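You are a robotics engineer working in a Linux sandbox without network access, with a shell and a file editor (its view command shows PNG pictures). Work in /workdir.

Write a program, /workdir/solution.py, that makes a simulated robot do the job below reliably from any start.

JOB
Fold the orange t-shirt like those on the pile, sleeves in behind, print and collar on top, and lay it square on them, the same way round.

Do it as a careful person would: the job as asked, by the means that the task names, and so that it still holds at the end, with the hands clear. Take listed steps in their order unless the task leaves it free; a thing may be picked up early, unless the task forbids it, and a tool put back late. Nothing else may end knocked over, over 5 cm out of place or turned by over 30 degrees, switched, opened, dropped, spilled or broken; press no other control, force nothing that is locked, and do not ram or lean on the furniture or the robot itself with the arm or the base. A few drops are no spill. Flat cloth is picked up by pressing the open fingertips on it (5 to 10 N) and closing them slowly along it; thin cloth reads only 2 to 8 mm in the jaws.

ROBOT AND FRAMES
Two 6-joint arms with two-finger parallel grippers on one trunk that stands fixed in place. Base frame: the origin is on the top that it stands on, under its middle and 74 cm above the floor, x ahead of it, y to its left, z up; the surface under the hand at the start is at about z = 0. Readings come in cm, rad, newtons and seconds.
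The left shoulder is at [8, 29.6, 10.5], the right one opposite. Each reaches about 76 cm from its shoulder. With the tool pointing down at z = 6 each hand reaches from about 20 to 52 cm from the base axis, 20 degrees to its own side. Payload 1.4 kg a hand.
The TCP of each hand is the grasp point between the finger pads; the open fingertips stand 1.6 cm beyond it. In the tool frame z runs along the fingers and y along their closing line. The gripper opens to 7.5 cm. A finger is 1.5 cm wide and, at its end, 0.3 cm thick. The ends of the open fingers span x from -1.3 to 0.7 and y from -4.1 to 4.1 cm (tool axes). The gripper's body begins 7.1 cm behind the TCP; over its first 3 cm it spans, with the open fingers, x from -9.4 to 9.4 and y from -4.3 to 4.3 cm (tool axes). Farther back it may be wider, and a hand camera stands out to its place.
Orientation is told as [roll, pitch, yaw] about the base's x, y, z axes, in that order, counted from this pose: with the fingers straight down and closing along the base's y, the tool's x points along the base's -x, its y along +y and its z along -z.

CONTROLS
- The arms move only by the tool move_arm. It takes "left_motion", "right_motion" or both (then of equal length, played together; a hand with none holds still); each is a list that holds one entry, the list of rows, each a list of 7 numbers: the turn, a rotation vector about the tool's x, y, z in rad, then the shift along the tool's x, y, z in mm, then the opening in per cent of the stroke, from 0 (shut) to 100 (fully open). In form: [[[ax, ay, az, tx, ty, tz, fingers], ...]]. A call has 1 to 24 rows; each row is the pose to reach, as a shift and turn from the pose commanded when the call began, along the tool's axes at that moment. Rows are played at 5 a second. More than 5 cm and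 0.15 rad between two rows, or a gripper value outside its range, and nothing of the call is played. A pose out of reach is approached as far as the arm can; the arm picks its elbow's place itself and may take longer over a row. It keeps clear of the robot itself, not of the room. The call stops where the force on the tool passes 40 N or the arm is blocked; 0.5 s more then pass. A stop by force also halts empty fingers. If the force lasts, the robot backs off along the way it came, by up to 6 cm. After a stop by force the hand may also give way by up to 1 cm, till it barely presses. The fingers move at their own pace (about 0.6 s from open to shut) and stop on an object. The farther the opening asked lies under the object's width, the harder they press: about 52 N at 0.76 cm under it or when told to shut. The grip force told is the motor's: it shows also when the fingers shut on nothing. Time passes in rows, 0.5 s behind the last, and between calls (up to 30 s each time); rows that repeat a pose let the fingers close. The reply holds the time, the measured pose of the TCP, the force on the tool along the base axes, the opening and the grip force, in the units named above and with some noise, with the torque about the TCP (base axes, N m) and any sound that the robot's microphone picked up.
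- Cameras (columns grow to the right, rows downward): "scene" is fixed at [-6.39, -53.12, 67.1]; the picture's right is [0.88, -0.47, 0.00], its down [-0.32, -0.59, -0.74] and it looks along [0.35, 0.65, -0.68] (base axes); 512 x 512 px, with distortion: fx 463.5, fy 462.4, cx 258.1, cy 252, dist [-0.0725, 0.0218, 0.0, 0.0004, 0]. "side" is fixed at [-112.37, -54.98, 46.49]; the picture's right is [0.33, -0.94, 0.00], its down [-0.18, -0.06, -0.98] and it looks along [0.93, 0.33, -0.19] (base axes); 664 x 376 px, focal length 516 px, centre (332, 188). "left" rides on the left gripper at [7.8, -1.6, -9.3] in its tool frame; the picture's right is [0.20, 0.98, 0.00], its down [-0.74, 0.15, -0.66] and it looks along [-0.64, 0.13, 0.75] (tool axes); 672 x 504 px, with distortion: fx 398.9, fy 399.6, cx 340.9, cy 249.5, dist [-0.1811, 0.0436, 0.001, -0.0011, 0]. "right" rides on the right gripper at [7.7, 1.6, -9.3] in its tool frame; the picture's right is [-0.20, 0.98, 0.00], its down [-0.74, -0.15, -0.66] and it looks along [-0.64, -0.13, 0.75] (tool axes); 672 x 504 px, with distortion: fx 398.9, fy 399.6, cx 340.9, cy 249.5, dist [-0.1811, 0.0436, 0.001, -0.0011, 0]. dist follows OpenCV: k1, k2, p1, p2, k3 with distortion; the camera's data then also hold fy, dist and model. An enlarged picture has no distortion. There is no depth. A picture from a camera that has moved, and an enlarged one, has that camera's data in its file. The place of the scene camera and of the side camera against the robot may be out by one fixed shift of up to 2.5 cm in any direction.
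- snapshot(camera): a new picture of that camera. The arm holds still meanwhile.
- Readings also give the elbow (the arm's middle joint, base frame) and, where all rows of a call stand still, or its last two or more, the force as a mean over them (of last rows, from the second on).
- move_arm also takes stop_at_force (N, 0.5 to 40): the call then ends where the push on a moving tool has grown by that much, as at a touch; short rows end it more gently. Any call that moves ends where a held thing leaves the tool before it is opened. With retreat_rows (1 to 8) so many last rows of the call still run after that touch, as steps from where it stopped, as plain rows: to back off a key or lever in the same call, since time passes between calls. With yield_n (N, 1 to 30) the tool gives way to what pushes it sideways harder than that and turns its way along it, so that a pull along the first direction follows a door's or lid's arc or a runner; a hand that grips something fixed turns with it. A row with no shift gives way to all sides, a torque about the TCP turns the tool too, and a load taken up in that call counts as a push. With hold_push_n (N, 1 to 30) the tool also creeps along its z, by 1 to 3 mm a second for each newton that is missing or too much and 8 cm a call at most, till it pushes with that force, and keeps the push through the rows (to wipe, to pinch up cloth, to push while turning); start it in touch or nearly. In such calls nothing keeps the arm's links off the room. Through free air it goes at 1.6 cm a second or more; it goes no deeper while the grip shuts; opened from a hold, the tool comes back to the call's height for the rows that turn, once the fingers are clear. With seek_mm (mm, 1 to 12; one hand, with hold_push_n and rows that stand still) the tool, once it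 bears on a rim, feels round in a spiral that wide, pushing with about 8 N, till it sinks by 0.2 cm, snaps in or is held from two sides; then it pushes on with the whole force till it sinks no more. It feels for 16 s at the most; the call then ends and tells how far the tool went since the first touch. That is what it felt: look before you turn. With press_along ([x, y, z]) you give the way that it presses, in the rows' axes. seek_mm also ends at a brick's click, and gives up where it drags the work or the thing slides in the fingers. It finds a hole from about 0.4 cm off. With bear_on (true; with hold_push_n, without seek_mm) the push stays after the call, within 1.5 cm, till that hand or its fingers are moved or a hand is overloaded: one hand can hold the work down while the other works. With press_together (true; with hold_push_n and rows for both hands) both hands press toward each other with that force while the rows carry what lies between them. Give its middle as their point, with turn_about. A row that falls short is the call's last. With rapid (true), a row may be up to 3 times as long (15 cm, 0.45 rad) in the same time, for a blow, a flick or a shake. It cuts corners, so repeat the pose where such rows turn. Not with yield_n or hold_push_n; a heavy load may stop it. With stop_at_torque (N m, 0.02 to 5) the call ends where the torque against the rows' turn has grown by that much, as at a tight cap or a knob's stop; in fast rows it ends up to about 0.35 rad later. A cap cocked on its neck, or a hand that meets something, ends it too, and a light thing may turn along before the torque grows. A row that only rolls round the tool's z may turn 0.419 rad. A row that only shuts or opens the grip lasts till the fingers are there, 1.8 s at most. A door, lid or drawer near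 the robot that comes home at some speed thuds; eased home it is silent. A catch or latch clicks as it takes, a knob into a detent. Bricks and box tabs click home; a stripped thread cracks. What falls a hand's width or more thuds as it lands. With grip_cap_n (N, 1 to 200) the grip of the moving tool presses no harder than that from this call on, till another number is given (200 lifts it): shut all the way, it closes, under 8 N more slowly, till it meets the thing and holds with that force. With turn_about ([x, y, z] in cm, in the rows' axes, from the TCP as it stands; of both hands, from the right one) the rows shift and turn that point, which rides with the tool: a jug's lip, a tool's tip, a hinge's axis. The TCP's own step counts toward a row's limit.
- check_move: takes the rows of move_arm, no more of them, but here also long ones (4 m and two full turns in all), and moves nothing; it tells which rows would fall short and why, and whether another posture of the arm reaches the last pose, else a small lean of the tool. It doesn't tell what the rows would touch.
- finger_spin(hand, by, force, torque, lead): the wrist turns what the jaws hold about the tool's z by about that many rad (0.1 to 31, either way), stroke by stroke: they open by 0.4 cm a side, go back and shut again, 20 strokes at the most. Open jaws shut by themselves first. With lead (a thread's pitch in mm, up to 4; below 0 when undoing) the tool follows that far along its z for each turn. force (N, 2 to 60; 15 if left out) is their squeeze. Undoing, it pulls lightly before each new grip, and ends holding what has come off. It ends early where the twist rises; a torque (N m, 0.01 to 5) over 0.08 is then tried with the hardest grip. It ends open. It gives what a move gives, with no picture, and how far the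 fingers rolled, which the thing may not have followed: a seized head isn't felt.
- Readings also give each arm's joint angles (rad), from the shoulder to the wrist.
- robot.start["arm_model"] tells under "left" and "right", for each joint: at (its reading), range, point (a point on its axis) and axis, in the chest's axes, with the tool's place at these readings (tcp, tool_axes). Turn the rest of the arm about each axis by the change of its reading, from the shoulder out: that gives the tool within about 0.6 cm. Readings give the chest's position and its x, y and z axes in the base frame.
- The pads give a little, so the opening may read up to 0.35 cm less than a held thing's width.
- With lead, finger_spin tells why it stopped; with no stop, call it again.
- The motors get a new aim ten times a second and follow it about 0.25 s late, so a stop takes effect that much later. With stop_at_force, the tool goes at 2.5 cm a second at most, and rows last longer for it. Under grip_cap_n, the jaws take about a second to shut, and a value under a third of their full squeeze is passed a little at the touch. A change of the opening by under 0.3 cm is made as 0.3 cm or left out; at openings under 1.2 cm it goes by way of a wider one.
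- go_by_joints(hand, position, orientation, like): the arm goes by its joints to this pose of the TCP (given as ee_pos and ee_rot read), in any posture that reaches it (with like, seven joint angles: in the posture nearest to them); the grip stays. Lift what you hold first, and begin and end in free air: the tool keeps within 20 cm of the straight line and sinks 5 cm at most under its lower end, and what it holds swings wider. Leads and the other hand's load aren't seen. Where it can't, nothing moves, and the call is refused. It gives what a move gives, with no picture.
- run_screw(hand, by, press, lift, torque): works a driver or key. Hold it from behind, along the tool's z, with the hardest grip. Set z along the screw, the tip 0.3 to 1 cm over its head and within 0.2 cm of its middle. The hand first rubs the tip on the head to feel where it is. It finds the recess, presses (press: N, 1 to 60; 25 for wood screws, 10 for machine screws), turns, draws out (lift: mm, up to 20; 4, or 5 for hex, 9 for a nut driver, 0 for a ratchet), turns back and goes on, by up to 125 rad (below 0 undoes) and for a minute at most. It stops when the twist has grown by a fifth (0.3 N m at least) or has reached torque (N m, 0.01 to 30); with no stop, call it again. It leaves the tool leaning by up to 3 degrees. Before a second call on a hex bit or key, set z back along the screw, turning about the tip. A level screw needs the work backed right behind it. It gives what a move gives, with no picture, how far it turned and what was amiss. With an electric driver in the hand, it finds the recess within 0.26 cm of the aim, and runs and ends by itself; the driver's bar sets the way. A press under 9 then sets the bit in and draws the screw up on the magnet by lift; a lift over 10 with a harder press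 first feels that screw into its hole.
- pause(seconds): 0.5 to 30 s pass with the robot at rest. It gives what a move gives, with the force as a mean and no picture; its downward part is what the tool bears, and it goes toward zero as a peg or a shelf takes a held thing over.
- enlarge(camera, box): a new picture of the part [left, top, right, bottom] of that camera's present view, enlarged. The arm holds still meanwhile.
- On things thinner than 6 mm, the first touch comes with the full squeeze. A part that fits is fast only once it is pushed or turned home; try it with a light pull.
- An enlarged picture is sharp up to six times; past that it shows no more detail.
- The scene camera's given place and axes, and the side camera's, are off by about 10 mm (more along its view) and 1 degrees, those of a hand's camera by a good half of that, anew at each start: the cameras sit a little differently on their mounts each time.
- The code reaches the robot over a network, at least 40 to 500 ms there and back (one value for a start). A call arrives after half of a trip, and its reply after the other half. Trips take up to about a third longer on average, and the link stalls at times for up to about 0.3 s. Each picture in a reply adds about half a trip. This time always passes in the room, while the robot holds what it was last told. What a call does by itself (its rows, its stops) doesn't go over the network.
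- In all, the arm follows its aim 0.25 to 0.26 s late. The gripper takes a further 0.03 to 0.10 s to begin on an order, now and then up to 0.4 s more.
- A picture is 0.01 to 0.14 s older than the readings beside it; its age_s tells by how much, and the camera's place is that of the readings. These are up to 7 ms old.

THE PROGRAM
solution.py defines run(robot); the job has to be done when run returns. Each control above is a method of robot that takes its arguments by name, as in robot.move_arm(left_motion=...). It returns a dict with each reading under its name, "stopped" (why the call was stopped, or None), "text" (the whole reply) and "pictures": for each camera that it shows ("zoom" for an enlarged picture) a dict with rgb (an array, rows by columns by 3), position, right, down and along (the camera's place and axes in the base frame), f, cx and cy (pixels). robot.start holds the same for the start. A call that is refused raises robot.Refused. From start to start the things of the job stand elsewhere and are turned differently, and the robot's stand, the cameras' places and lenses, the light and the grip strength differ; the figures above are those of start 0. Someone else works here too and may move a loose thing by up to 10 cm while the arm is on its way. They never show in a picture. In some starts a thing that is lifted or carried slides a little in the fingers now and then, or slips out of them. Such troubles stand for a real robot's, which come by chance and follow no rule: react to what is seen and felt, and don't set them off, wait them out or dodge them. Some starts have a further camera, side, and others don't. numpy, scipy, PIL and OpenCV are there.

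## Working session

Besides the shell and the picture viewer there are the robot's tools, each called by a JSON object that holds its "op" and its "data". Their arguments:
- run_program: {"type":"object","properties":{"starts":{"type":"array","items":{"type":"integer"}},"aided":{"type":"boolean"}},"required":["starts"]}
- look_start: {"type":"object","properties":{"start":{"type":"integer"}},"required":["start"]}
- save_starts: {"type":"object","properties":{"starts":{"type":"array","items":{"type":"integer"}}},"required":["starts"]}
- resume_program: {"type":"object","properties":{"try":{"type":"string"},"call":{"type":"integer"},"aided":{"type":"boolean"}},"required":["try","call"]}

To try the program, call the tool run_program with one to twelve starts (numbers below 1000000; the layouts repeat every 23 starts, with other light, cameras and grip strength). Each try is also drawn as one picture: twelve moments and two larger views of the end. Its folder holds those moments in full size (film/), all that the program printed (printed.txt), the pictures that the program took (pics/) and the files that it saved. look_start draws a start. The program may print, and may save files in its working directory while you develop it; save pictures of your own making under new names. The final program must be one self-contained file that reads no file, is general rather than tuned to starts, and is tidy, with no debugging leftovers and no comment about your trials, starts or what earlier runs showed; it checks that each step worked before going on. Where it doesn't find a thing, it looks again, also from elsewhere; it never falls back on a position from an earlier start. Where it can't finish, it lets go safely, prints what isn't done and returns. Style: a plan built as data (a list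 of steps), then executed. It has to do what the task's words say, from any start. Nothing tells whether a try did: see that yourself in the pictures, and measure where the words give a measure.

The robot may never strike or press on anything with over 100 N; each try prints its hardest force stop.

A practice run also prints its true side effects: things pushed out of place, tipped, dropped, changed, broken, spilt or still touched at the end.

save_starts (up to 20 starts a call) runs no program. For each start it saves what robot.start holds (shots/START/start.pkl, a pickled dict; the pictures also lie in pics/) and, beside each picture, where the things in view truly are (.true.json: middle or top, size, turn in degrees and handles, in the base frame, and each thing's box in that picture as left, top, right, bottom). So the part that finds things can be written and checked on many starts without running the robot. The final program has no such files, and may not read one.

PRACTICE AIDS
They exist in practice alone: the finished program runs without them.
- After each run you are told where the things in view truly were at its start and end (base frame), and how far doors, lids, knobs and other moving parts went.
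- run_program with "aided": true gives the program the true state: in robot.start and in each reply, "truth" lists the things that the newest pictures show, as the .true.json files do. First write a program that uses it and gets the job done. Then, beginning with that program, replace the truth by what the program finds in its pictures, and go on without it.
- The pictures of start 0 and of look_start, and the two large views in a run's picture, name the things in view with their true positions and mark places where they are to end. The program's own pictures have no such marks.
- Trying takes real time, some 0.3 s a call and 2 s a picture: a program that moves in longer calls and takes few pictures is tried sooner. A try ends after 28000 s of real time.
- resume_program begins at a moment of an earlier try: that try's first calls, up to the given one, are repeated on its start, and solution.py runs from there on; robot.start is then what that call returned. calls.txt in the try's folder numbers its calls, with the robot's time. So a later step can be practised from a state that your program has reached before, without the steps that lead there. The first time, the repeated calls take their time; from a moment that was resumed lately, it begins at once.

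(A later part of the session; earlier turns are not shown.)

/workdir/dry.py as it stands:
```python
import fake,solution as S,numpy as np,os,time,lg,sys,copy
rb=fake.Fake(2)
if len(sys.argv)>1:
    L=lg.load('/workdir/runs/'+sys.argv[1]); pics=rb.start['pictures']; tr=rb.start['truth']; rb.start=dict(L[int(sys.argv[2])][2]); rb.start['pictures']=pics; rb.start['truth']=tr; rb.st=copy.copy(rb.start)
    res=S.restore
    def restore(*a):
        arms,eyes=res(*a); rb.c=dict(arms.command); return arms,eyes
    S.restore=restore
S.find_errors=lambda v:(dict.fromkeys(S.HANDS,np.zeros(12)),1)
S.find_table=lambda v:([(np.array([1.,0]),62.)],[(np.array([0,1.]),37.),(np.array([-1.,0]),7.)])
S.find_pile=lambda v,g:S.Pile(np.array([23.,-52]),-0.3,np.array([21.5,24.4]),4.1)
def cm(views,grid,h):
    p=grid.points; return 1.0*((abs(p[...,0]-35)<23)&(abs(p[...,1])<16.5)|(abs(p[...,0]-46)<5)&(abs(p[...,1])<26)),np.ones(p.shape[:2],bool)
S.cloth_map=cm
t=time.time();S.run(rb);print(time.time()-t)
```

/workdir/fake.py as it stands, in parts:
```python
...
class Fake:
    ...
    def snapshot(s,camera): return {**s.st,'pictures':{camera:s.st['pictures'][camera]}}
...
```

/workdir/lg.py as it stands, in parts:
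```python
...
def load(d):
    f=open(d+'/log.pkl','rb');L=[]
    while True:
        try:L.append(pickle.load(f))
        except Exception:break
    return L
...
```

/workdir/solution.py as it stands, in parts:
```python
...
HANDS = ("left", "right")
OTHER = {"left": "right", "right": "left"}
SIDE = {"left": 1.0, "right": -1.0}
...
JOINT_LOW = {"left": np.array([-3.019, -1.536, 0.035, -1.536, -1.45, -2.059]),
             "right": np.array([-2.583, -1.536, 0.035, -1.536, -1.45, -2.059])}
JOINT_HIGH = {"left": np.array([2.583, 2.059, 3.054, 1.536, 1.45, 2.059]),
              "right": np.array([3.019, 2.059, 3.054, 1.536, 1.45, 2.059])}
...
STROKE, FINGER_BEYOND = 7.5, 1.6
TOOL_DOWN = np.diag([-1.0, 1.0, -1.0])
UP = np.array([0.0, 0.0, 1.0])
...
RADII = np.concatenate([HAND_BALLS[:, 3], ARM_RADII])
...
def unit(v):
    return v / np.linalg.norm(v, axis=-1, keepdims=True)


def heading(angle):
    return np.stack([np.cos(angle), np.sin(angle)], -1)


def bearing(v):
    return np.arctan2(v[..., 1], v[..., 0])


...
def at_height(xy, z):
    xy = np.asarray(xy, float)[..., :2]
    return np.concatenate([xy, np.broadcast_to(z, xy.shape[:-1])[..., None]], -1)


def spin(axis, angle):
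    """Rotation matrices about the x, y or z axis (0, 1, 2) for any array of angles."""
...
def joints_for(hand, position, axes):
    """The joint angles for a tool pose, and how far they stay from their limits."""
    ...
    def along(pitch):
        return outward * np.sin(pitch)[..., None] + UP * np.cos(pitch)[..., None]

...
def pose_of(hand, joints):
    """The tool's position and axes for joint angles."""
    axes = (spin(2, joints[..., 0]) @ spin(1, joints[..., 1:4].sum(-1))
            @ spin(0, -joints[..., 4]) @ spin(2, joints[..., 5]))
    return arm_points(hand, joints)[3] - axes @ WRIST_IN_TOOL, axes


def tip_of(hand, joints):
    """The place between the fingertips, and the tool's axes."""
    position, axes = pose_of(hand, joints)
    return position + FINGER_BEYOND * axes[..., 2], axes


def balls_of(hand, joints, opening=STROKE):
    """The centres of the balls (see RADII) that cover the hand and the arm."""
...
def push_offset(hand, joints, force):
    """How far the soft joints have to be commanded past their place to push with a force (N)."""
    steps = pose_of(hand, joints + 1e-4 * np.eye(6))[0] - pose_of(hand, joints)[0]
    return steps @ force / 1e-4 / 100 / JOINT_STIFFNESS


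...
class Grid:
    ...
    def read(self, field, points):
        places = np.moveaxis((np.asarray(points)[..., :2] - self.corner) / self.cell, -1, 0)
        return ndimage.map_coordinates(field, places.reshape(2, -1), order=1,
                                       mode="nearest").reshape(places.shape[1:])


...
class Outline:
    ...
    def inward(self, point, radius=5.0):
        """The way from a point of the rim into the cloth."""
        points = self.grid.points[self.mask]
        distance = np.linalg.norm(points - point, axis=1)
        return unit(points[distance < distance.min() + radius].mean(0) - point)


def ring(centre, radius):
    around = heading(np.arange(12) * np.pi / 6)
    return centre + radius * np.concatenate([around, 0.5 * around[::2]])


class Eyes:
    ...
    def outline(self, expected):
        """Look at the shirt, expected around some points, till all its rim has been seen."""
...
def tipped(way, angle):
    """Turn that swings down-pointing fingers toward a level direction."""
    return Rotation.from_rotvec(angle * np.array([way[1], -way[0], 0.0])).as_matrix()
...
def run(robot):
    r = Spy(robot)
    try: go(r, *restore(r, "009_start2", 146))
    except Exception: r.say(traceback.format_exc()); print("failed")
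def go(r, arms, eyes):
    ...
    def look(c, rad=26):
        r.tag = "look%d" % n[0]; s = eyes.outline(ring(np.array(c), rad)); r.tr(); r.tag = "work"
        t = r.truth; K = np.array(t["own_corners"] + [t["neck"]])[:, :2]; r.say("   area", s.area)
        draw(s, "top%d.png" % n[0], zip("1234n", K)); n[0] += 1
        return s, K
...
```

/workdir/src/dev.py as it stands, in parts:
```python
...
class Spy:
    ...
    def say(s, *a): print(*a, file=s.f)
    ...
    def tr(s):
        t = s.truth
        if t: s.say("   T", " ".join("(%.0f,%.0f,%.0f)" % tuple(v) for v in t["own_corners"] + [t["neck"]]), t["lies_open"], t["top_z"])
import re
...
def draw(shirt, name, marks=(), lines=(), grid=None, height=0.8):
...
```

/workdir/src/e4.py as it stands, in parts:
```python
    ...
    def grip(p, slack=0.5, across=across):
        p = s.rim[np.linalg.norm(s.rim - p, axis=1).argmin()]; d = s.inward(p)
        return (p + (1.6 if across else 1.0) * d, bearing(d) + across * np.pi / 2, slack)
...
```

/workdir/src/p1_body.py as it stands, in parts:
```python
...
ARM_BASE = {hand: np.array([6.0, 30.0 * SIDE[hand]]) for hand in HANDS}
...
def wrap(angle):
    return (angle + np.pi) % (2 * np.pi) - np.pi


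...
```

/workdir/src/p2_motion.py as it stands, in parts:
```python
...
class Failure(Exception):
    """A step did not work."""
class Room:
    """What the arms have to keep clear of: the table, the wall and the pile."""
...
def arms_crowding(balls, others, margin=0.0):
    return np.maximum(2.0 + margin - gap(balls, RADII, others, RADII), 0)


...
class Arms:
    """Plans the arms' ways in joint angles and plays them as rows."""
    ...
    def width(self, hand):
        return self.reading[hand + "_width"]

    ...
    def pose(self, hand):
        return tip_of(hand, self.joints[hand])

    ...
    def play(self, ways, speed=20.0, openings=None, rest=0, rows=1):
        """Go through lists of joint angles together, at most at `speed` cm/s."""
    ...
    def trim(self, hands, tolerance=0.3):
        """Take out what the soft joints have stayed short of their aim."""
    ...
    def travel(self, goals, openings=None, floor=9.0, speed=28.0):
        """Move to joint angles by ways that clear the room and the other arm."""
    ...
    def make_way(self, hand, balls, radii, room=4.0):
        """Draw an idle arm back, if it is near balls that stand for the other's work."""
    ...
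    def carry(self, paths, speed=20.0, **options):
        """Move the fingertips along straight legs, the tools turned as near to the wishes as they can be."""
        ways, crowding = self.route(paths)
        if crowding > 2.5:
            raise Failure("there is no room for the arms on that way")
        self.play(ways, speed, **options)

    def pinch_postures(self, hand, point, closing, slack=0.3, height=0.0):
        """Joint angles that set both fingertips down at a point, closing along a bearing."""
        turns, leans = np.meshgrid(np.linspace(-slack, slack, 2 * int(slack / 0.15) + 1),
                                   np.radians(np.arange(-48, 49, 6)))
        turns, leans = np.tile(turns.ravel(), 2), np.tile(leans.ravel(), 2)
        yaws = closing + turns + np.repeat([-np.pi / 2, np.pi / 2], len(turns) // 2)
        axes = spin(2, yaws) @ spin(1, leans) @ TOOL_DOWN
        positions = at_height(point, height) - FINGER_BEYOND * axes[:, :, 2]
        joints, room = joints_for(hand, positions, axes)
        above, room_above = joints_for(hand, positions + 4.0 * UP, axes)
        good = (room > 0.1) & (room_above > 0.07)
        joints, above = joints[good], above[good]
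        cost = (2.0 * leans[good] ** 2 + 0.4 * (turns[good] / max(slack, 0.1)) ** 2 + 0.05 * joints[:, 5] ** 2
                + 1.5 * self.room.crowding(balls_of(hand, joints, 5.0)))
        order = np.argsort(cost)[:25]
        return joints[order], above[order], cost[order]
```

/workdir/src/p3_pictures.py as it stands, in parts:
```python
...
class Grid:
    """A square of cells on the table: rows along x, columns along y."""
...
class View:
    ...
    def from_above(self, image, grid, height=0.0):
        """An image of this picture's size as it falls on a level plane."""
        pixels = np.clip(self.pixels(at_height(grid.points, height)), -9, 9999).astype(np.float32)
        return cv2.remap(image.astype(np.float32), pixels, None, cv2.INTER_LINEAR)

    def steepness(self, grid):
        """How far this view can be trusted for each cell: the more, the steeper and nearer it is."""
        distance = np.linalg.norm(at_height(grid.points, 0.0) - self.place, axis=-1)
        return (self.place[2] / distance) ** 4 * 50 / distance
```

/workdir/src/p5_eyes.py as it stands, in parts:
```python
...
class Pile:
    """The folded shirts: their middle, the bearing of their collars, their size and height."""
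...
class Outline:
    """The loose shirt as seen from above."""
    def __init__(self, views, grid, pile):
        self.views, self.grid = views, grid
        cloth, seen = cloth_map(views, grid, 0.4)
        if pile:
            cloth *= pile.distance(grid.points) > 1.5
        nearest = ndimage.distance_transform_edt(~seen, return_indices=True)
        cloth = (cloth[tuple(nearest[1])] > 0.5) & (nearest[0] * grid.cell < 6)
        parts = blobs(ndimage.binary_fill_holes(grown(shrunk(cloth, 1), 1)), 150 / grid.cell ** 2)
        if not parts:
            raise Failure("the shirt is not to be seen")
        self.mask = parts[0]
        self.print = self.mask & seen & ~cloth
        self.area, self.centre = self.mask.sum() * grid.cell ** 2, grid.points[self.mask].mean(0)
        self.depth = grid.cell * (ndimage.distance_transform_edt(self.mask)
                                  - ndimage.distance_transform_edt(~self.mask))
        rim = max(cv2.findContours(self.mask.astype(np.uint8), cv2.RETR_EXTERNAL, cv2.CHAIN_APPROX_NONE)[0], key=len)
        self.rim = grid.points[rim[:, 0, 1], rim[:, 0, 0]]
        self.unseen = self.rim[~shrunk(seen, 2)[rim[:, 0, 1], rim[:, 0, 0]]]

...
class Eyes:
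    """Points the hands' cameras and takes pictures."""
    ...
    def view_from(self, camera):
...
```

View /workdir/v/a.png

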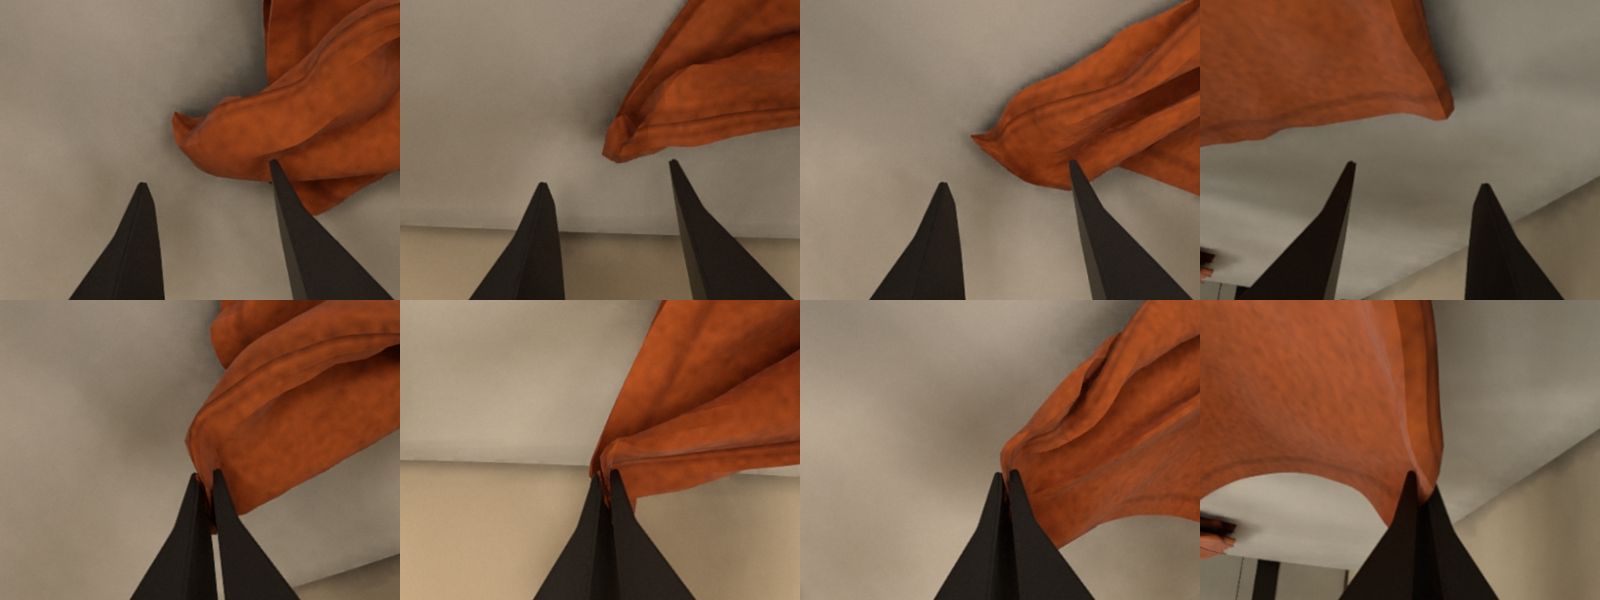

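```bash
cd /workdir && python3 - <<'E'
p='src/p2_motion.py'; s=open(p).read()
i=s.index("    def pinch_postures")
s=s[:i]+'''    def pinch_postures(self, hand, grip):
        """Ways to set both fingertips down for a grip, as joint angles high, low and down, with their cost."""
        turns, leans = np.meshgrid(np.linspace(-grip.slack, grip.slack, 2 * int(grip.slack / 0.15) + 1),
                                   np.radians(np.arange(-48, 49, 6)))
        turns, leans = np.tile(turns.ravel(), 2), np.tile(leans.ravel(), 2)
        yaws = bearing(grip.closing) + turns + np.repeat([-np.pi / 2, np.pi / 2], len(turns) // 2)
        axes = (spin(2, yaws) @ spin(1, leans) @ TOOL_DOWN)[:, None]
        positions = at_height([grip.point] * 3, grip.height + np.array([9.0, 4.0, 0.0]))
        joints, slack = joints_for(hand, positions - FINGER_BEYOND * axes[..., 2], axes)
        good = (slack[:, 2] > 0.1) & (slack[:, 1] > 0.07)
        joints = np.clip(joints[good], JOINT_LOW[hand] + 0.07, JOINT_HIGH[hand] - 0.07)
        crowding = self.room.crowding(balls_of(hand, joints[:, ::2], grip.opening)).max(-1, initial=0)
        cost = (2.0 * leans[good] ** 2 + 0.4 * (turns[good] / max(grip.slack, 0.1)) ** 2
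                + 0.05 * joints[:, 2, 5] ** 2 + 1.5 * crowding)
        order = [index for index in np.argsort(cost) if crowding[index] < 0.8][:60]
        return joints[order], cost[order]

    def pinch_plan(self, grips):
        """The cost and the joint angles of the best way to take grips, which are given by hand."""
        ways, costs = zip(*(self.pinch_postures(hand, grip) for hand, grip in grips.items()))
        cost = costs[0]
        if len(grips) == 2:
            first, second = (balls_of(hand, way[:, ::2], grips[hand].opening) for hand, way in zip(grips, ways))
            crowding = arms_crowding(first[:, None], second[None], 4.0).max(-1, initial=0)
            cost = np.where(crowding < 4.0, costs[0][:, None] + costs[1] + 0.15 * crowding, np.inf)
        if not np.isfinite(cost).any():
            return np.inf, None
        picks = np.unravel_index(cost.argmin(), cost.shape)
        return cost.min(), {hand: way[pick] for hand, way, pick in zip(grips, ways, picks)}

    def share_out(self, grips):
        """Give each of one or two grips to the hand that takes it best: the cost, and the grips by hand."""
        shares = [dict(zip(hands, grips)) for hands in (HANDS, HANDS[::-1])]
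        return min(((self.pinch_plan(share)[0], share) for share in shares), key=lambda choice: choice[0])
'''
open(p,'w').write(s)
E
cat > src/e5.py <<'E'

class Grip:
    def __init__(self, point, closing, slack=0.3, opening=4.0, height=0.0, shift=0.0):
        self.point, self.closing, self.slack, self.opening, self.height, self.shift = np.asarray(point)[:2], unit(np.asarray(closing, float)), slack, opening, height, shift
def edge_grip(edge, inward, bite=2.5, opening=4.0, **k):
    return Grip(edge + (bite - opening / 2) * inward, inward, opening=opening, shift=0.35 * opening, **k)
def tipped(way, angle):
    """Turn that swings down-pointing fingers toward a level direction."""
    return Rotation.from_rotvec(angle * np.array([way[1], -way[0], 0.0])).as_matrix()
def upright(R):
    ax = np.cross(R[:, 2], -UP) + 1e-9; return Rotation.from_rotvec(unit(ax) * np.arccos(np.clip(-R[2, 2], -1, 1))).as_matrix() @ R
def snap(arms, *cams):
    for c in cams: arms.robot.snapshot(camera=c)
def pinch(arms, grips, force=4.0):
    cost, grips = arms.share_out(grips); cost, ways = arms.pinch_plan(grips)
    if not ways: raise Failure("no way to pinch")
    for h in grips:
        if len(grips) == 1: arms.make_way(OTHER[h], balls_of(h, np.array([*ways[h], arms.joints[h]])), RADII, 14)
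    arms.travel({h: w[0] for h, w in ways.items()}, {h: g.opening for h, g in grips.items()})
    arms.play({h: [w[1]] for h, w in ways.items()}); arms.trim(grips)
    arms.play({h: [w[2], w[2] + push_offset(h, w[2], -force * UP)] for h, w in ways.items()}, 8.0)
    snap(arms, *grips); end = {}
    for h, g in grips.items():
        p, R = pose_of(h, ways[h][2]); end[h] = joints_for(h, p + at_height(g.shift * g.closing, 0.0), R)[0]
    arms.play({h: [j + push_offset(h, j, -(force + 2) * UP)] for h, j in end.items()}, openings=dict.fromkeys(grips, 0.0), rows=7)
    arms.play({h: [j, j + (ways[h][1] - ways[h][2]) / 2] for h, j in end.items()})
    snap(arms, *grips)
    if min(arms.width(h) for h in grips) < 0.08: raise Failure("empty")
    return {h: (tip_of(h, j)[0], upright(tip_of(h, j)[1])) for h, j in end.items()}
def release(arms, hands, op=2.5):
    snap(arms, *hands)
    arms.play({}, openings=dict.fromkeys(hands, op), rows=1)
    P = {h: arms.pose(h) for h in hands}
    arms.carry({h: [(p - 4 * R[:, 2], R), (p - 5 * R[:, 2] + 4 * UP, R)] for h, (p, R) in P.items()}, 12)
def fold_over(arms, held, line, out, tilt=0.8, top=9.0, land=1.2):
    paths = {}
    for h, (p, R) in held.items():
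        rad = (p[:2] - line) @ out
        paths[h] = [(at_height(p[:2] - rad * (1 - np.cos(a)) * out, land + min(0.8 * rad, top) * np.sin(a)), tipped(out, tilt * min(a / 2.2, 1)) @ R) for a in np.linspace(0, np.pi, 6)[1:]]
        if len(held) == 1: arms.make_way(OTHER[h], np.array([q + 8 * UP for q, _ in paths[h]]), 10.0)
    arms.carry(paths, 14); release(arms, held)
def rectangle(s, along):
    pts = s.grid.points[s.mask]; a = bearing(along) + np.radians(np.arange(-20, 20, 0.5))
    lo, hi = np.percentile(pts @ heading(np.r_[a - np.pi / 2, a]).T, [2, 98], axis=0).reshape(2, 2, -1)
    i = (hi - lo).prod(0).argmin(); ax = heading(np.array([a[i] - np.pi / 2, a[i]]))
    return (lo + hi)[:, i] / 2 @ ax, ax, (hi - lo)[:, i] / 0.96
def variant():
    for i in range(99):
        try: os.mkdir("/tmp/var/%d" % i); return i
        except FileExistsError: pass
def run(robot):
    r = Spy(robot)
    try: go(r, *restore(r, "009_start2", 146))
    except Exception: r.say(traceback.format_exc()); print("failed")
def go(r, arms, eyes):
    n = [0]; V = variant(); r.say("variant", V, time.ctime())
    def look(c, rad=26):
        r.tag = "look%d" % n[0]; s = eyes.outline(ring(np.array(c), rad)); r.tr(); r.tag = "work"
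        t = r.truth; K = np.array(t["own_corners"] + [t["neck"]])[:, :2]; r.say("   area", s.area)
        draw(s, "top%d.png" % n[0], zip("1234n", K)); n[0] += 1
        return s, K
    def rim(p): return s.rim[np.linalg.norm(s.rim - p, axis=1).argmin()]
    W = {h: upright(arms.pose(h)[1]) for h in HANDS}
    P = lambda pts, sp: {h: [(np.array([x, SIDE[h] * sp / 2, z], float), tipped([1, 0], t) @ W[h]) for x, z, t in pts] for h in HANDS}
    arms.carry(P([(52, 50, 0)], 33), 15)
    arms.carry(P([(46, 42, 0.2), (17, 7, 0.6), (13, 2.5, 0.6), (12.5, 0.8, 0.6)], 32), 16)
    release(arms, HANDS)
    s, K = look((35, 0))
    c = s.centre; G = []
    for sg in (1, -1):
        e = s.rim[np.where(abs(s.rim[:, 1] - c[1] - sg * 14) < 0.5, s.rim[:, 0], 0).argmax()]; d = s.inward(e)
        G.append(Grip(e + 1.1 * d, [d[1], -d[0]], opening=3.0) if V == 0 else edge_grip(e, d, 2.2))
    held = pinch(arms, G); W = {h: held[h][1] for h in HANDS}
    sp = np.linalg.norm(held["left"][0] - held["right"][0]) - (2.5 if V == 0 else 0)
    arms.carry(P([(35, 25, 0), (28, 52, 0)], sp), 22); snap(arms, "scene"); r.tr()
    arms.carry(P([(13, 47, 0)], sp), 15)
    arms.carry(P([(20, 37, 0), (48, 7, -0.3), (52, 2.5, -0.3), (52.5, 0.5, -0.3)], sp), 16)
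    release(arms, HANDS, 3.5)
    s, K = look((32, 0))
    hem = [s.rim[(s.rim @ unit(np.array([-1., sg]))).argmax()] for sg in (-1, 1)]
    origin = np.mean(hem, 0); along = unit(s.centre - origin); across = np.array([along[1], -along[0]])
    for side in (0, 1):
        out = across * (1, -1)[side]
        end = s.rim[(s.rim @ unit(out + 0.2 * along)).argmax()]
        G = [edge_grip(rim(end - 2 * along), -out, 3.0), edge_grip(rim(hem[side] + 1.5 * along + out), -out, 2.2)]
        for g in ([G] if V == 1 and arms.share_out(G)[0] < 9 else [G[:1], G[1:]]):
            try: fold_over(arms, pinch(arms, g), origin + 10.6 * out, out)
            except Failure as e: r.say("FAIL", e); release(arms, [h for h in HANDS if arms.opening[h] < 5])
            s, K = look((32, 0))
    c, ax, size = rectangle(s, along); r.say("rect", c, np.degrees(bearing(ax[1])), size)
    e = 1 if V == 0 else -1
    held = pinch(arms, [edge_grip(rim(c + [sg * (size[0] / 2 - 2.5), e * size[1] / 2] @ ax), -e * ax[1], 2.5) for sg in (-1, 1)])
    fold_over(arms, held, c - e * 0.5 * ax[1], e * ax[1], top=12, land=2.0)
    s, K = look(c - e * 11 * ax[1], 16)
    c, ax, size = rectangle(s, along); r.say("rect", c, np.degrees(bearing(ax[1])), size)
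E
cat src/p[1-5]*.py src/dev.py src/e5.py > solution.py
rm -rf /tmp/var; mkdir -p /tmp/var; cd /tmp/dry; for i in 1 2; do rm -f log.pkl; START=2 python3 /workdir/dry.py 009_start2 146; grep -v "^#\|^   T\|area\|\^\^" dev.txt | cut -c1-170; done; rm -rf /tmp/var/*
```

```text
failed
1.401881456375122
variant 0 Thu Dec 24 05:32:03 2026
Traceback (most recent call last):
  File "/workdir/solution.py", line 1141, in run
    try: go(r, *restore(r, "009_start2", 146))
  File "/workdir/solution.py", line 1161, in go
    held = pinch(arms, G); W = {h: held[h][1] for h in HANDS}
  File "/workdir/solution.py", line 1104, in pinch
    if not ways: raise Failure("no way to pinch")
solution.Failure: no way to pinch

failed
1.2948684692382812
variant 1 Thu Dec 24 05:32:05 2026
Traceback (most recent call last):
  File "/workdir/solution.py", line 1141, in run
    try: go(r, *restore(r, "009_start2", 146))
  File "/workdir/solution.py", line 1161, in go
    held = pinch(arms, G); W = {h: held[h][1] for h in HANDS}
  File "/workdir/solution.py", line 1104, in pinch
    if not ways: raise Failure("no way to pinch")
solution.Failure: no way to pinch
```

```bash
cd /workdir && sed -i 's/(abs(p\[...,0\]-35)<23)/(abs(p[...,0]-30.5)<20)/; s/abs(p\[...,0\]-46)<5/abs(p[...,0]-42)<5/' dry.py; cd /tmp/dry; for i in 1 2; do rm -f log.pkl; START=2 python3 /workdir/dry.py 009_start2 146; grep -v "^#\|^   T\|area\|\^\^" dev.txt | cut -c1-170; done; rm -rf /tmp/var/*
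```

```text
failed
1.8656198978424072
variant 0 Thu Dec 24 05:32:12 2026
Traceback (most recent call last):
  File "/workdir/solution.py", line 1141, in run
    try: go(r, *restore(r, "009_start2", 146))
  File "/workdir/solution.py", line 1164, in go
    arms.carry(P([(13, 47, 0)], sp), 15)
  File "/workdir/solution.py", line 451, in carry
    raise Failure("there is no room for the arms on that way")
solution.Failure: there is no room for the arms on that way

failed
1.8182048797607422
variant 1 Thu Dec 24 05:32:15 2026
Traceback (most recent call last):
  File "/workdir/solution.py", line 1141, in run
    try: go(r, *restore(r, "009_start2", 146))
  File "/workdir/solution.py", line 1164, in go
    arms.carry(P([(13, 47, 0)], sp), 15)
  File "/workdir/solution.py", line 451, in carry
    raise Failure("there is no room for the arms on that way")
solution.Failure: there is no room for the arms on that way
```

```bash
cd /workdir && python3 - <<'E'
exec(open('src/p1_body.py').read()+open('src/p2_motion.py').read())
rng=np.random.default_rng(0)
J=rng.uniform(JOINT_LOW['left']+.08,JOINT_HIGH['left']-.08,(600000,6)); J[:,0]=0.5; J[::2,3]=1.45
p,R=tip_of('left',J); ok=(p[:,2]>-1)&(p[:,2]<68); J,p,R=J[ok],p[ok],R[ok]
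c=np.concatenate([Room().crowding(balls_of('left',j,0.0)) for j in np.array_split(J,60)]); ok=c<0.1; J,p,R=J[ok],p[ok],R[ok]
r=np.linalg.norm(p[:,:2]-ARM_BASE['left'],axis=1); t=np.degrees(np.arccos(-R[:,2,2]))
print('  z\\r',*['%4d'%x for x in range(8,80,4)])
for z in (2,8,16,24,32,40,48,56,64):
    print('%5d'%z,*['%4d'%t[m].min() if (m:=(abs(p[:,2]-z)<2)&(abs(r-x)<1)).any() else '   -' for x in range(8,80,4)])
E
```

```text
  z\r    8   12   16   20   24   28   32   36   40   44   48   52   56   60   64   68   72   76
    2   31    7    2    5    8    3    7    9    3    2    0    3    8   17   28   37   45   60
    8   32    0    5    3    2    7    4    2    0    0    2    7   12   17   34   41   49   56
   16    -   12    4    0    1    0    0    3    4    9   11   15   20   26   39   45   60   68
   24    -    -   28   23   19   18   15   17   17   19   21   25   30   42   49   54   62   77
   32    -    -   45   39   36   31   30   30   30   32   33   36   43   52   57   64   75   93
   40    -    -    -   55   47   45   43   43   45   44   46   52   56   65   70   80   89    -
   48    -    -  152   73   60   58   57   56   56   58   63   71   76   81   88   98    -    -
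   56    -  161  128   82   72   70   69   72   73   80   82   84   90   98  104    -    -    -
   64    -  130  126   89   87   88   89   93   93   96   98  102  109  121    -    -    -    -
```

```bash
cd /workdir
cat > outl.py <<'E'
# rebuild Outline objects from a run's log -> cache
import pickle,numpy as np,cv2,sys,glob,lg,os
exec(''.join(open(f).read() for f in sorted(glob.glob('/workdir/src/p[1-9]*.py')))+open('/workdir/src/dev.py').read())
np.set_printoptions(precision=1,suppress=True,linewidth=190)
class Replay:
    def __init__(s,d):
        s.L=lg.load(d); cal=pickle.load(open(d+'/cal.pkl','rb')); s.start=cal[5] if len(cal)>5 else s.L[0][2]
        s.room=Room(); s.arms=Arms(s,s.room); s.eyes=Eyes(s,s.arms)
        s.arms.misread,s.eyes.mount_error,s.room.walls,s.room.edges,p=cal[:5]; s.room.pile=Pile(p["centre"],p["collar"],p["size"],p["top"])
    def snapshot(s,camera): return {'pictures':{camera:lg.pic(s.cur['pictures'][camera])}}
    def looks(s,want=lambda t:t.startswith('look')):
        out={};T={};t=None
        for name,k,r,tag in s.L:
            if 'left_ee_pos' in r: s.arms.reading=r
            for x in r.get('truth') or []:
                if 'neck' in x: t=x
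            if name=='snapshot' and want(tag): s.cur=r; out.setdefault(tag,[]).append(s.eyes.view_from(k['camera'])); T[tag]=t
        return out,T
def fused(views,g,height=0.6):
    acc=0;ws=1e-12
    for v in views:
        w=(v.steepness(g)**6*(v.from_above(v.clear,g,height)>0.99))[...,None];acc=acc+w*v.from_above(v.rgb,g,height);ws=ws+w
    return (acc/ws).astype(np.uint8)
if __name__=='__main__':
    os.makedirs('cache',exist_ok=True)
    for d in sys.argv[1:]:
        if not os.path.exists(d+'/cal.pkl'): continue
        R=Replay(d);V,T=R.looks()
        for tag,v in V.items():
            try: o=Outline(v,Grid((28,0),58,0.25),R.room.pile)
            except Failure: continue
            o.image=fused(v,o.grid);o.views=None;o.grid=None;o.truth=T[tag];o.depth=o.depth.astype(np.float32)
            pickle.dump(vars(o),open('cache/%s_%s.pkl'%(os.path.basename(d),tag),'wb'))
E
python3 outl.py runs/009_start{2,27,48,61,71,88,96,130} runs/010_start2; ls cache | wc -l
python3 - <<'E'
from outl import *
g=Grid((28,0),58,0.25)
ims=[]
for n,o_,a in (('009_start61_look4',(26,-10),75),('009_start61_look3',(31,-13),60),('009_start2_look4',(10.5,8),0)):
    o=pickle.load(open(f'cache/{n}.pkl','rb'))
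    ax=heading(np.radians([a-90,a])); S,T=np.meshgrid(np.arange(-32,32,.1),np.arange(55,-5,-.1))
    P=np.array(o_)+np.stack([S,T],-1)@ax
    im=np.stack([g.read(o['image'][...,c].astype(float),P) for c in (2,1,0)],-1).astype(np.uint8).copy()
    for k in range(-30,31,5):
        for t in range(0,55,5): cv2.circle(im,(320+10*k,550-10*t),2 if k%10==0 and t%10==0 else 1,(255,255,0),-1)
    ims.append(im)
    rim=o['rim'].astype(np.float32); print(n,((cv2.approxPolyDP(rim[:,None],0.7,True)[:,0]-o_)@ax.T).round(1).tolist())
cv2.imwrite('v/a.png',np.hstack(ims))
E
```

```text
51
009_start61_look4 [[-15.9, 0.4], [-13.2, -0.9], [-7.0, 0.2], [12.1, 0.4], [12.6, 28.2], [17.0, 29.2], [19.9, 34.8], [12.5, 39.3], [5.7, 40.4], [4.0, 42.0], [-6.1, 36.2], [-16.2, 36.3], [-19.5, 26.4]]
009_start61_look3 [[-38.3, 35.9], [-38.8, 33.3], [-33.2, 25.6], [-21.9, 5.5], [-9.8, -12.6], [-7.4, -14.1], [-6.7, -11.4], [-7.7, -5.6], [-3.1, 8.3], [-1.9, 9.3], [1.1, 7.0], [9.0, 13.0], [8.3, 15.2], [-6.7, 32.5], [-13.4, 34.1], [-16.4, 36.4], [-28.8, 35.9], [-36.3, 34.4]]
009_start2_look4 [[-16.2, 2.5], [-8.2, 1.8], [17.0, 2.5], [17.2, 4.2], [16.0, 5.2], [15.8, 24.5], [20.5, 32.0], [21.0, 36.0], [2.0, 44.2], [-4.5, 43.5], [-12.5, 40.0], [-18.7, 33.5], [-23.2, 34.5], [-20.5, 27.2], [-17.0, 25.5]]
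```

View /workdir/v/a.png

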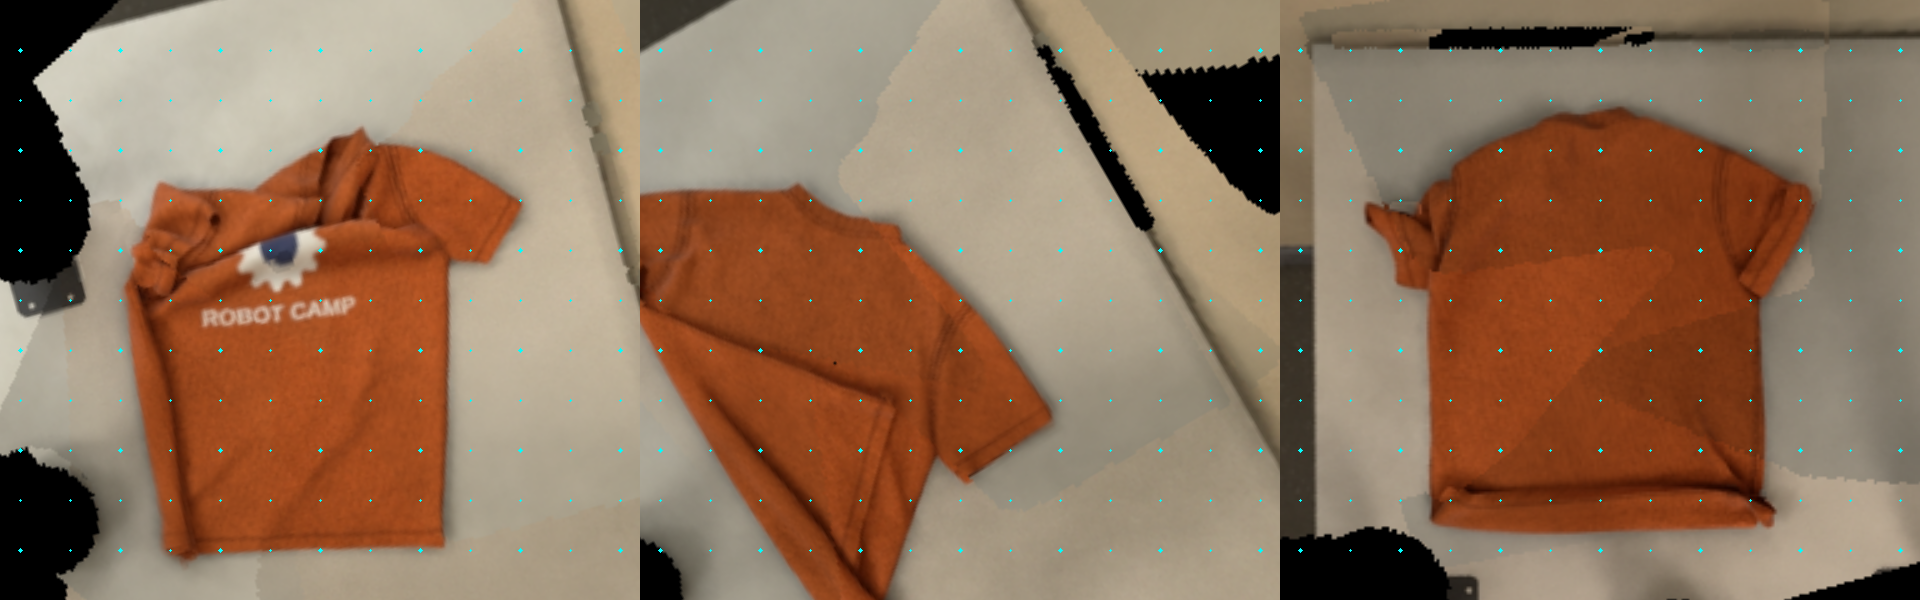

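```bash
cd /workdir && cat > src/p6_shape.py <<'E'


# ---------------------------------------------------------------- the shirt's shape
# Points of the shirt are given as (out from its middle line, up from its hem).

HEM_CORNER, ARMPIT, CUFF_END, SLEEVE_END, NECK = np.array(
    [[16.5, 0.0], [16.5, 28.3], [20.6, 27.2], [26.6, 36.0], [5.5, 47.0]])
HALF_PATTERN = np.array([[0.0, 0.0], HEM_CORNER, ARMPIT, CUFF_END, SLEEVE_END, [15.5, 42.6], NECK, [0.0, 46.2]])


def along_edges(corners):
    """Points a cm apart along an open polygon, and its outward normals there."""
    points, normals = [], []
    for start, end in zip(corners, corners[1:]):
        count = round(np.linalg.norm(end - start))
        points += [start + (end - start) * (step + 0.5) / count for step in range(count)]
        normals += [unit(end - start)[::-1] * [1, -1]] * count
    return np.array(points), np.array(normals)


PATTERN, PATTERN_NORMALS = (np.concatenate([half, half[::-1] * [-1, 1]]) for half in along_edges(HALF_PATTERN))


class Placement:
    """Where the shirt's own axes lie on the table; `sense` tells on which side "out" is."""

    def __init__(self, origin, collar, sense):
        self.origin, self.collar, self.sense = np.asarray(origin, float), collar, sense
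        self.axes = np.stack([heading(collar - sense * np.pi / 2), heading(collar)], -2)

    def on_table(self, points):
        points = np.asarray(points, float)
        return (self.origin[..., None, :] if points.ndim > 1 else self.origin) + points @ self.axes

    def on_shirt(self, points):
        return (points[..., :2] - self.origin) @ self.axes.T


def agreement(shirt, placement, chosen, tolerance):
    """How well the chosen points of the pattern lie on the shirt's rim: 0 to 1 for each."""
    grid = shirt.grid
    cells = np.clip(np.rint((placement.on_table(PATTERN[chosen]) - grid.corner) / grid.cell), 0, len(shirt.depth) - 1)
    cells = tuple(np.moveaxis(cells.astype(int), -1, 0))
    facing = (shirt.outward[cells] * (PATTERN_NORMALS[chosen] @ placement.axes)).sum(-1)
    return np.exp(-0.5 * (shirt.depth[cells] / tolerance) ** 2) * np.maximum(facing, 0) ** 3


def fit_pattern(shirt, weights, tolerance=1.3):
    """The placements in which the weighted part of the pattern fits the rim, as (score, placement)."""
    chosen = weights > 0
    pivot, random = np.average(PATTERN, 0, weights), np.random.default_rng(0)

    def placed(poses):
        turned = Placement(np.zeros(2), poses[..., 2], poses[..., 3]).on_table(pivot)
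        return Placement(poses[..., :2] - turned, poses[..., 2], poses[..., 3])

    def score(poses, tolerance):
        return agreement(shirt, placed(poses), chosen, tolerance) @ weights[chosen] / weights.sum()

    rim = shirt.rim[::int(1.3 / shirt.grid.cell)]
    poses = np.concatenate([np.c_[rim + Placement((0, 0), collar, sense).on_table(pivot - anchor),
                                  np.tile([collar, sense], (len(rim), 1))]
                            for anchor in (HEM_CORNER, ARMPIT) for sense in (1, -1)
                            for collar in np.radians(np.arange(-180, 180, 6))])
    poses, fits = poses[np.argsort(-score(poses, 2.0))[:400]], []
    while len(poses) and len(fits) < 6:
        best = poses[0]
        poses = poses[(np.linalg.norm(poses[:, :2] - best[:2], axis=1) + 20 * np.abs(wrap(poses[:, 2] - best[2])) > 8)
                      | (poses[:, 3] != best[3])]
        for spread in np.geomspace(1.2, 0.08, 9):
            tries = best + spread * random.normal(size=(100, 4)) * [1, 1, 0.06, 0] * (np.arange(100) > 0)[:, None]
            best = tries[score(tries, tolerance).argmax()]
        fits.append((score(best, tolerance), placed(best)))
    return sorted(fits, key=lambda fit: -fit[0])


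SIDE_WEIGHTS = (PATTERN[:, 0] > 8.0) * np.where(PATTERN[:, 0] > 16.6, 1.5, 1.0)
E
python3 - <<'E'
p='/workdir/src/p5_eyes.py'; s=open(p).read()
s=s.replace('''        rim = max(cv2.findC''','''        self.outward = -unit(np.stack(np.gradient(ndimage.gaussian_filter(self.depth, 0.6 / grid.cell)), -1) + 1e-9)
        rim = max(cv2.findC''')
open(p,'w').write(s)
E
cat > t3.py <<'E'
from outl import *
g=Grid((28,0),58,0.25)
def load(f):
    o=Outline.__new__(Outline); vars(o).update(pickle.load(open(f,'rb'))); o.grid=g
    o.outward = -unit(np.stack(np.gradient(ndimage.gaussian_filter(o.depth, 0.6 / g.cell)), -1) + 1e-9); return o
class Canvas:
    def __init__(s,o,half=36,scale=4):
        s.c=(o.rim.min(0)+o.rim.max(0))/2;s.h=half;s.k=scale; P=Grid(s.c,half,1/scale).points[::-1,::-1]
        s.im=np.stack([g.read(o.image[...,c].astype(float),P) for c in (2,1,0)],-1).astype(np.uint8).copy()
    def px(s,p): return ((s.c+s.h-np.asarray(p)[...,:2])*s.k-1)[...,::-1].round().astype(np.int32)
    def dots(s,P,col,r=1):
        for p in s.px(P): cv2.circle(s.im,tuple(map(int,p)),r,col,-1)
    def text(s,t,p=None,col=(255,0,0),row=0): cv2.putText(s.im,t,tuple(map(int,s.px(p))) if p is not None else (2,12+13*row),0,0.42,col,1)
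    def truth(s,o):
        if o.truth:
            for t,p in zip('1234n',o.truth['own_corners']+[o.truth['neck']]): s.dots([p],(255,0,0),2); s.text(t,p)
def sheet(C,cols,name='v/a.png'):
    I=[c.im for c in C]; I+=[I[0]*0]*(-len(I)%cols); cv2.imwrite(name,np.vstack([np.hstack(I[i:i+cols]) for i in range(0,len(I),cols)]))
if __name__=='__main__':
    C=[]
    for f in sorted(glob.glob('cache/*')):
        o=load(f); t=time.time(); F=fit_pattern(o,SIDE_WEIGHTS); t=time.time()-t
        if o.area<640: print(f[6:-4],'%.2f'%F[0][0],end='; '); continue
        c=Canvas(o,33); c.dots(F[0][1].on_table(PATTERN[SIDE_WEIGHTS>0]),(0,255,0)); c.truth(o); c.text(f[15:-4]+' %.2f %.2f'%(F[0][0],F[1][0]),col=(0,0,0)); C.append(c)
    print(t); sheet(C,7)
E
python3 t3.py
```

```text
009_start130_look0 0.40; 009_start130_look1 0.39; 009_start130_look2 0.47; 009_start27_look0 0.43; 009_start27_look1 0.45; 009_start27_look2 0.45; 009_start2_look0 0.43; 009_start2_look1 0.40; 009_start2_look2 0.47; 009_start48_look0 0.43; 009_start48_look1 0.40; 009_start48_look2 0.46; 009_start61_look0 0.37; 009_start61_look1 0.42; 009_start61_look2 0.47; 009_start71_look0 0.43; 009_start71_look1 0.49; 009_start71_look2 0.50; 009_start88_look0 0.36; 009_start88_look1 0.42; 009_start88_look2 0.47; 009_start88_look5 0.38; 009_start96_look0 0.39; 009_start96_look1 0.44; 0.3525552749633789
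```

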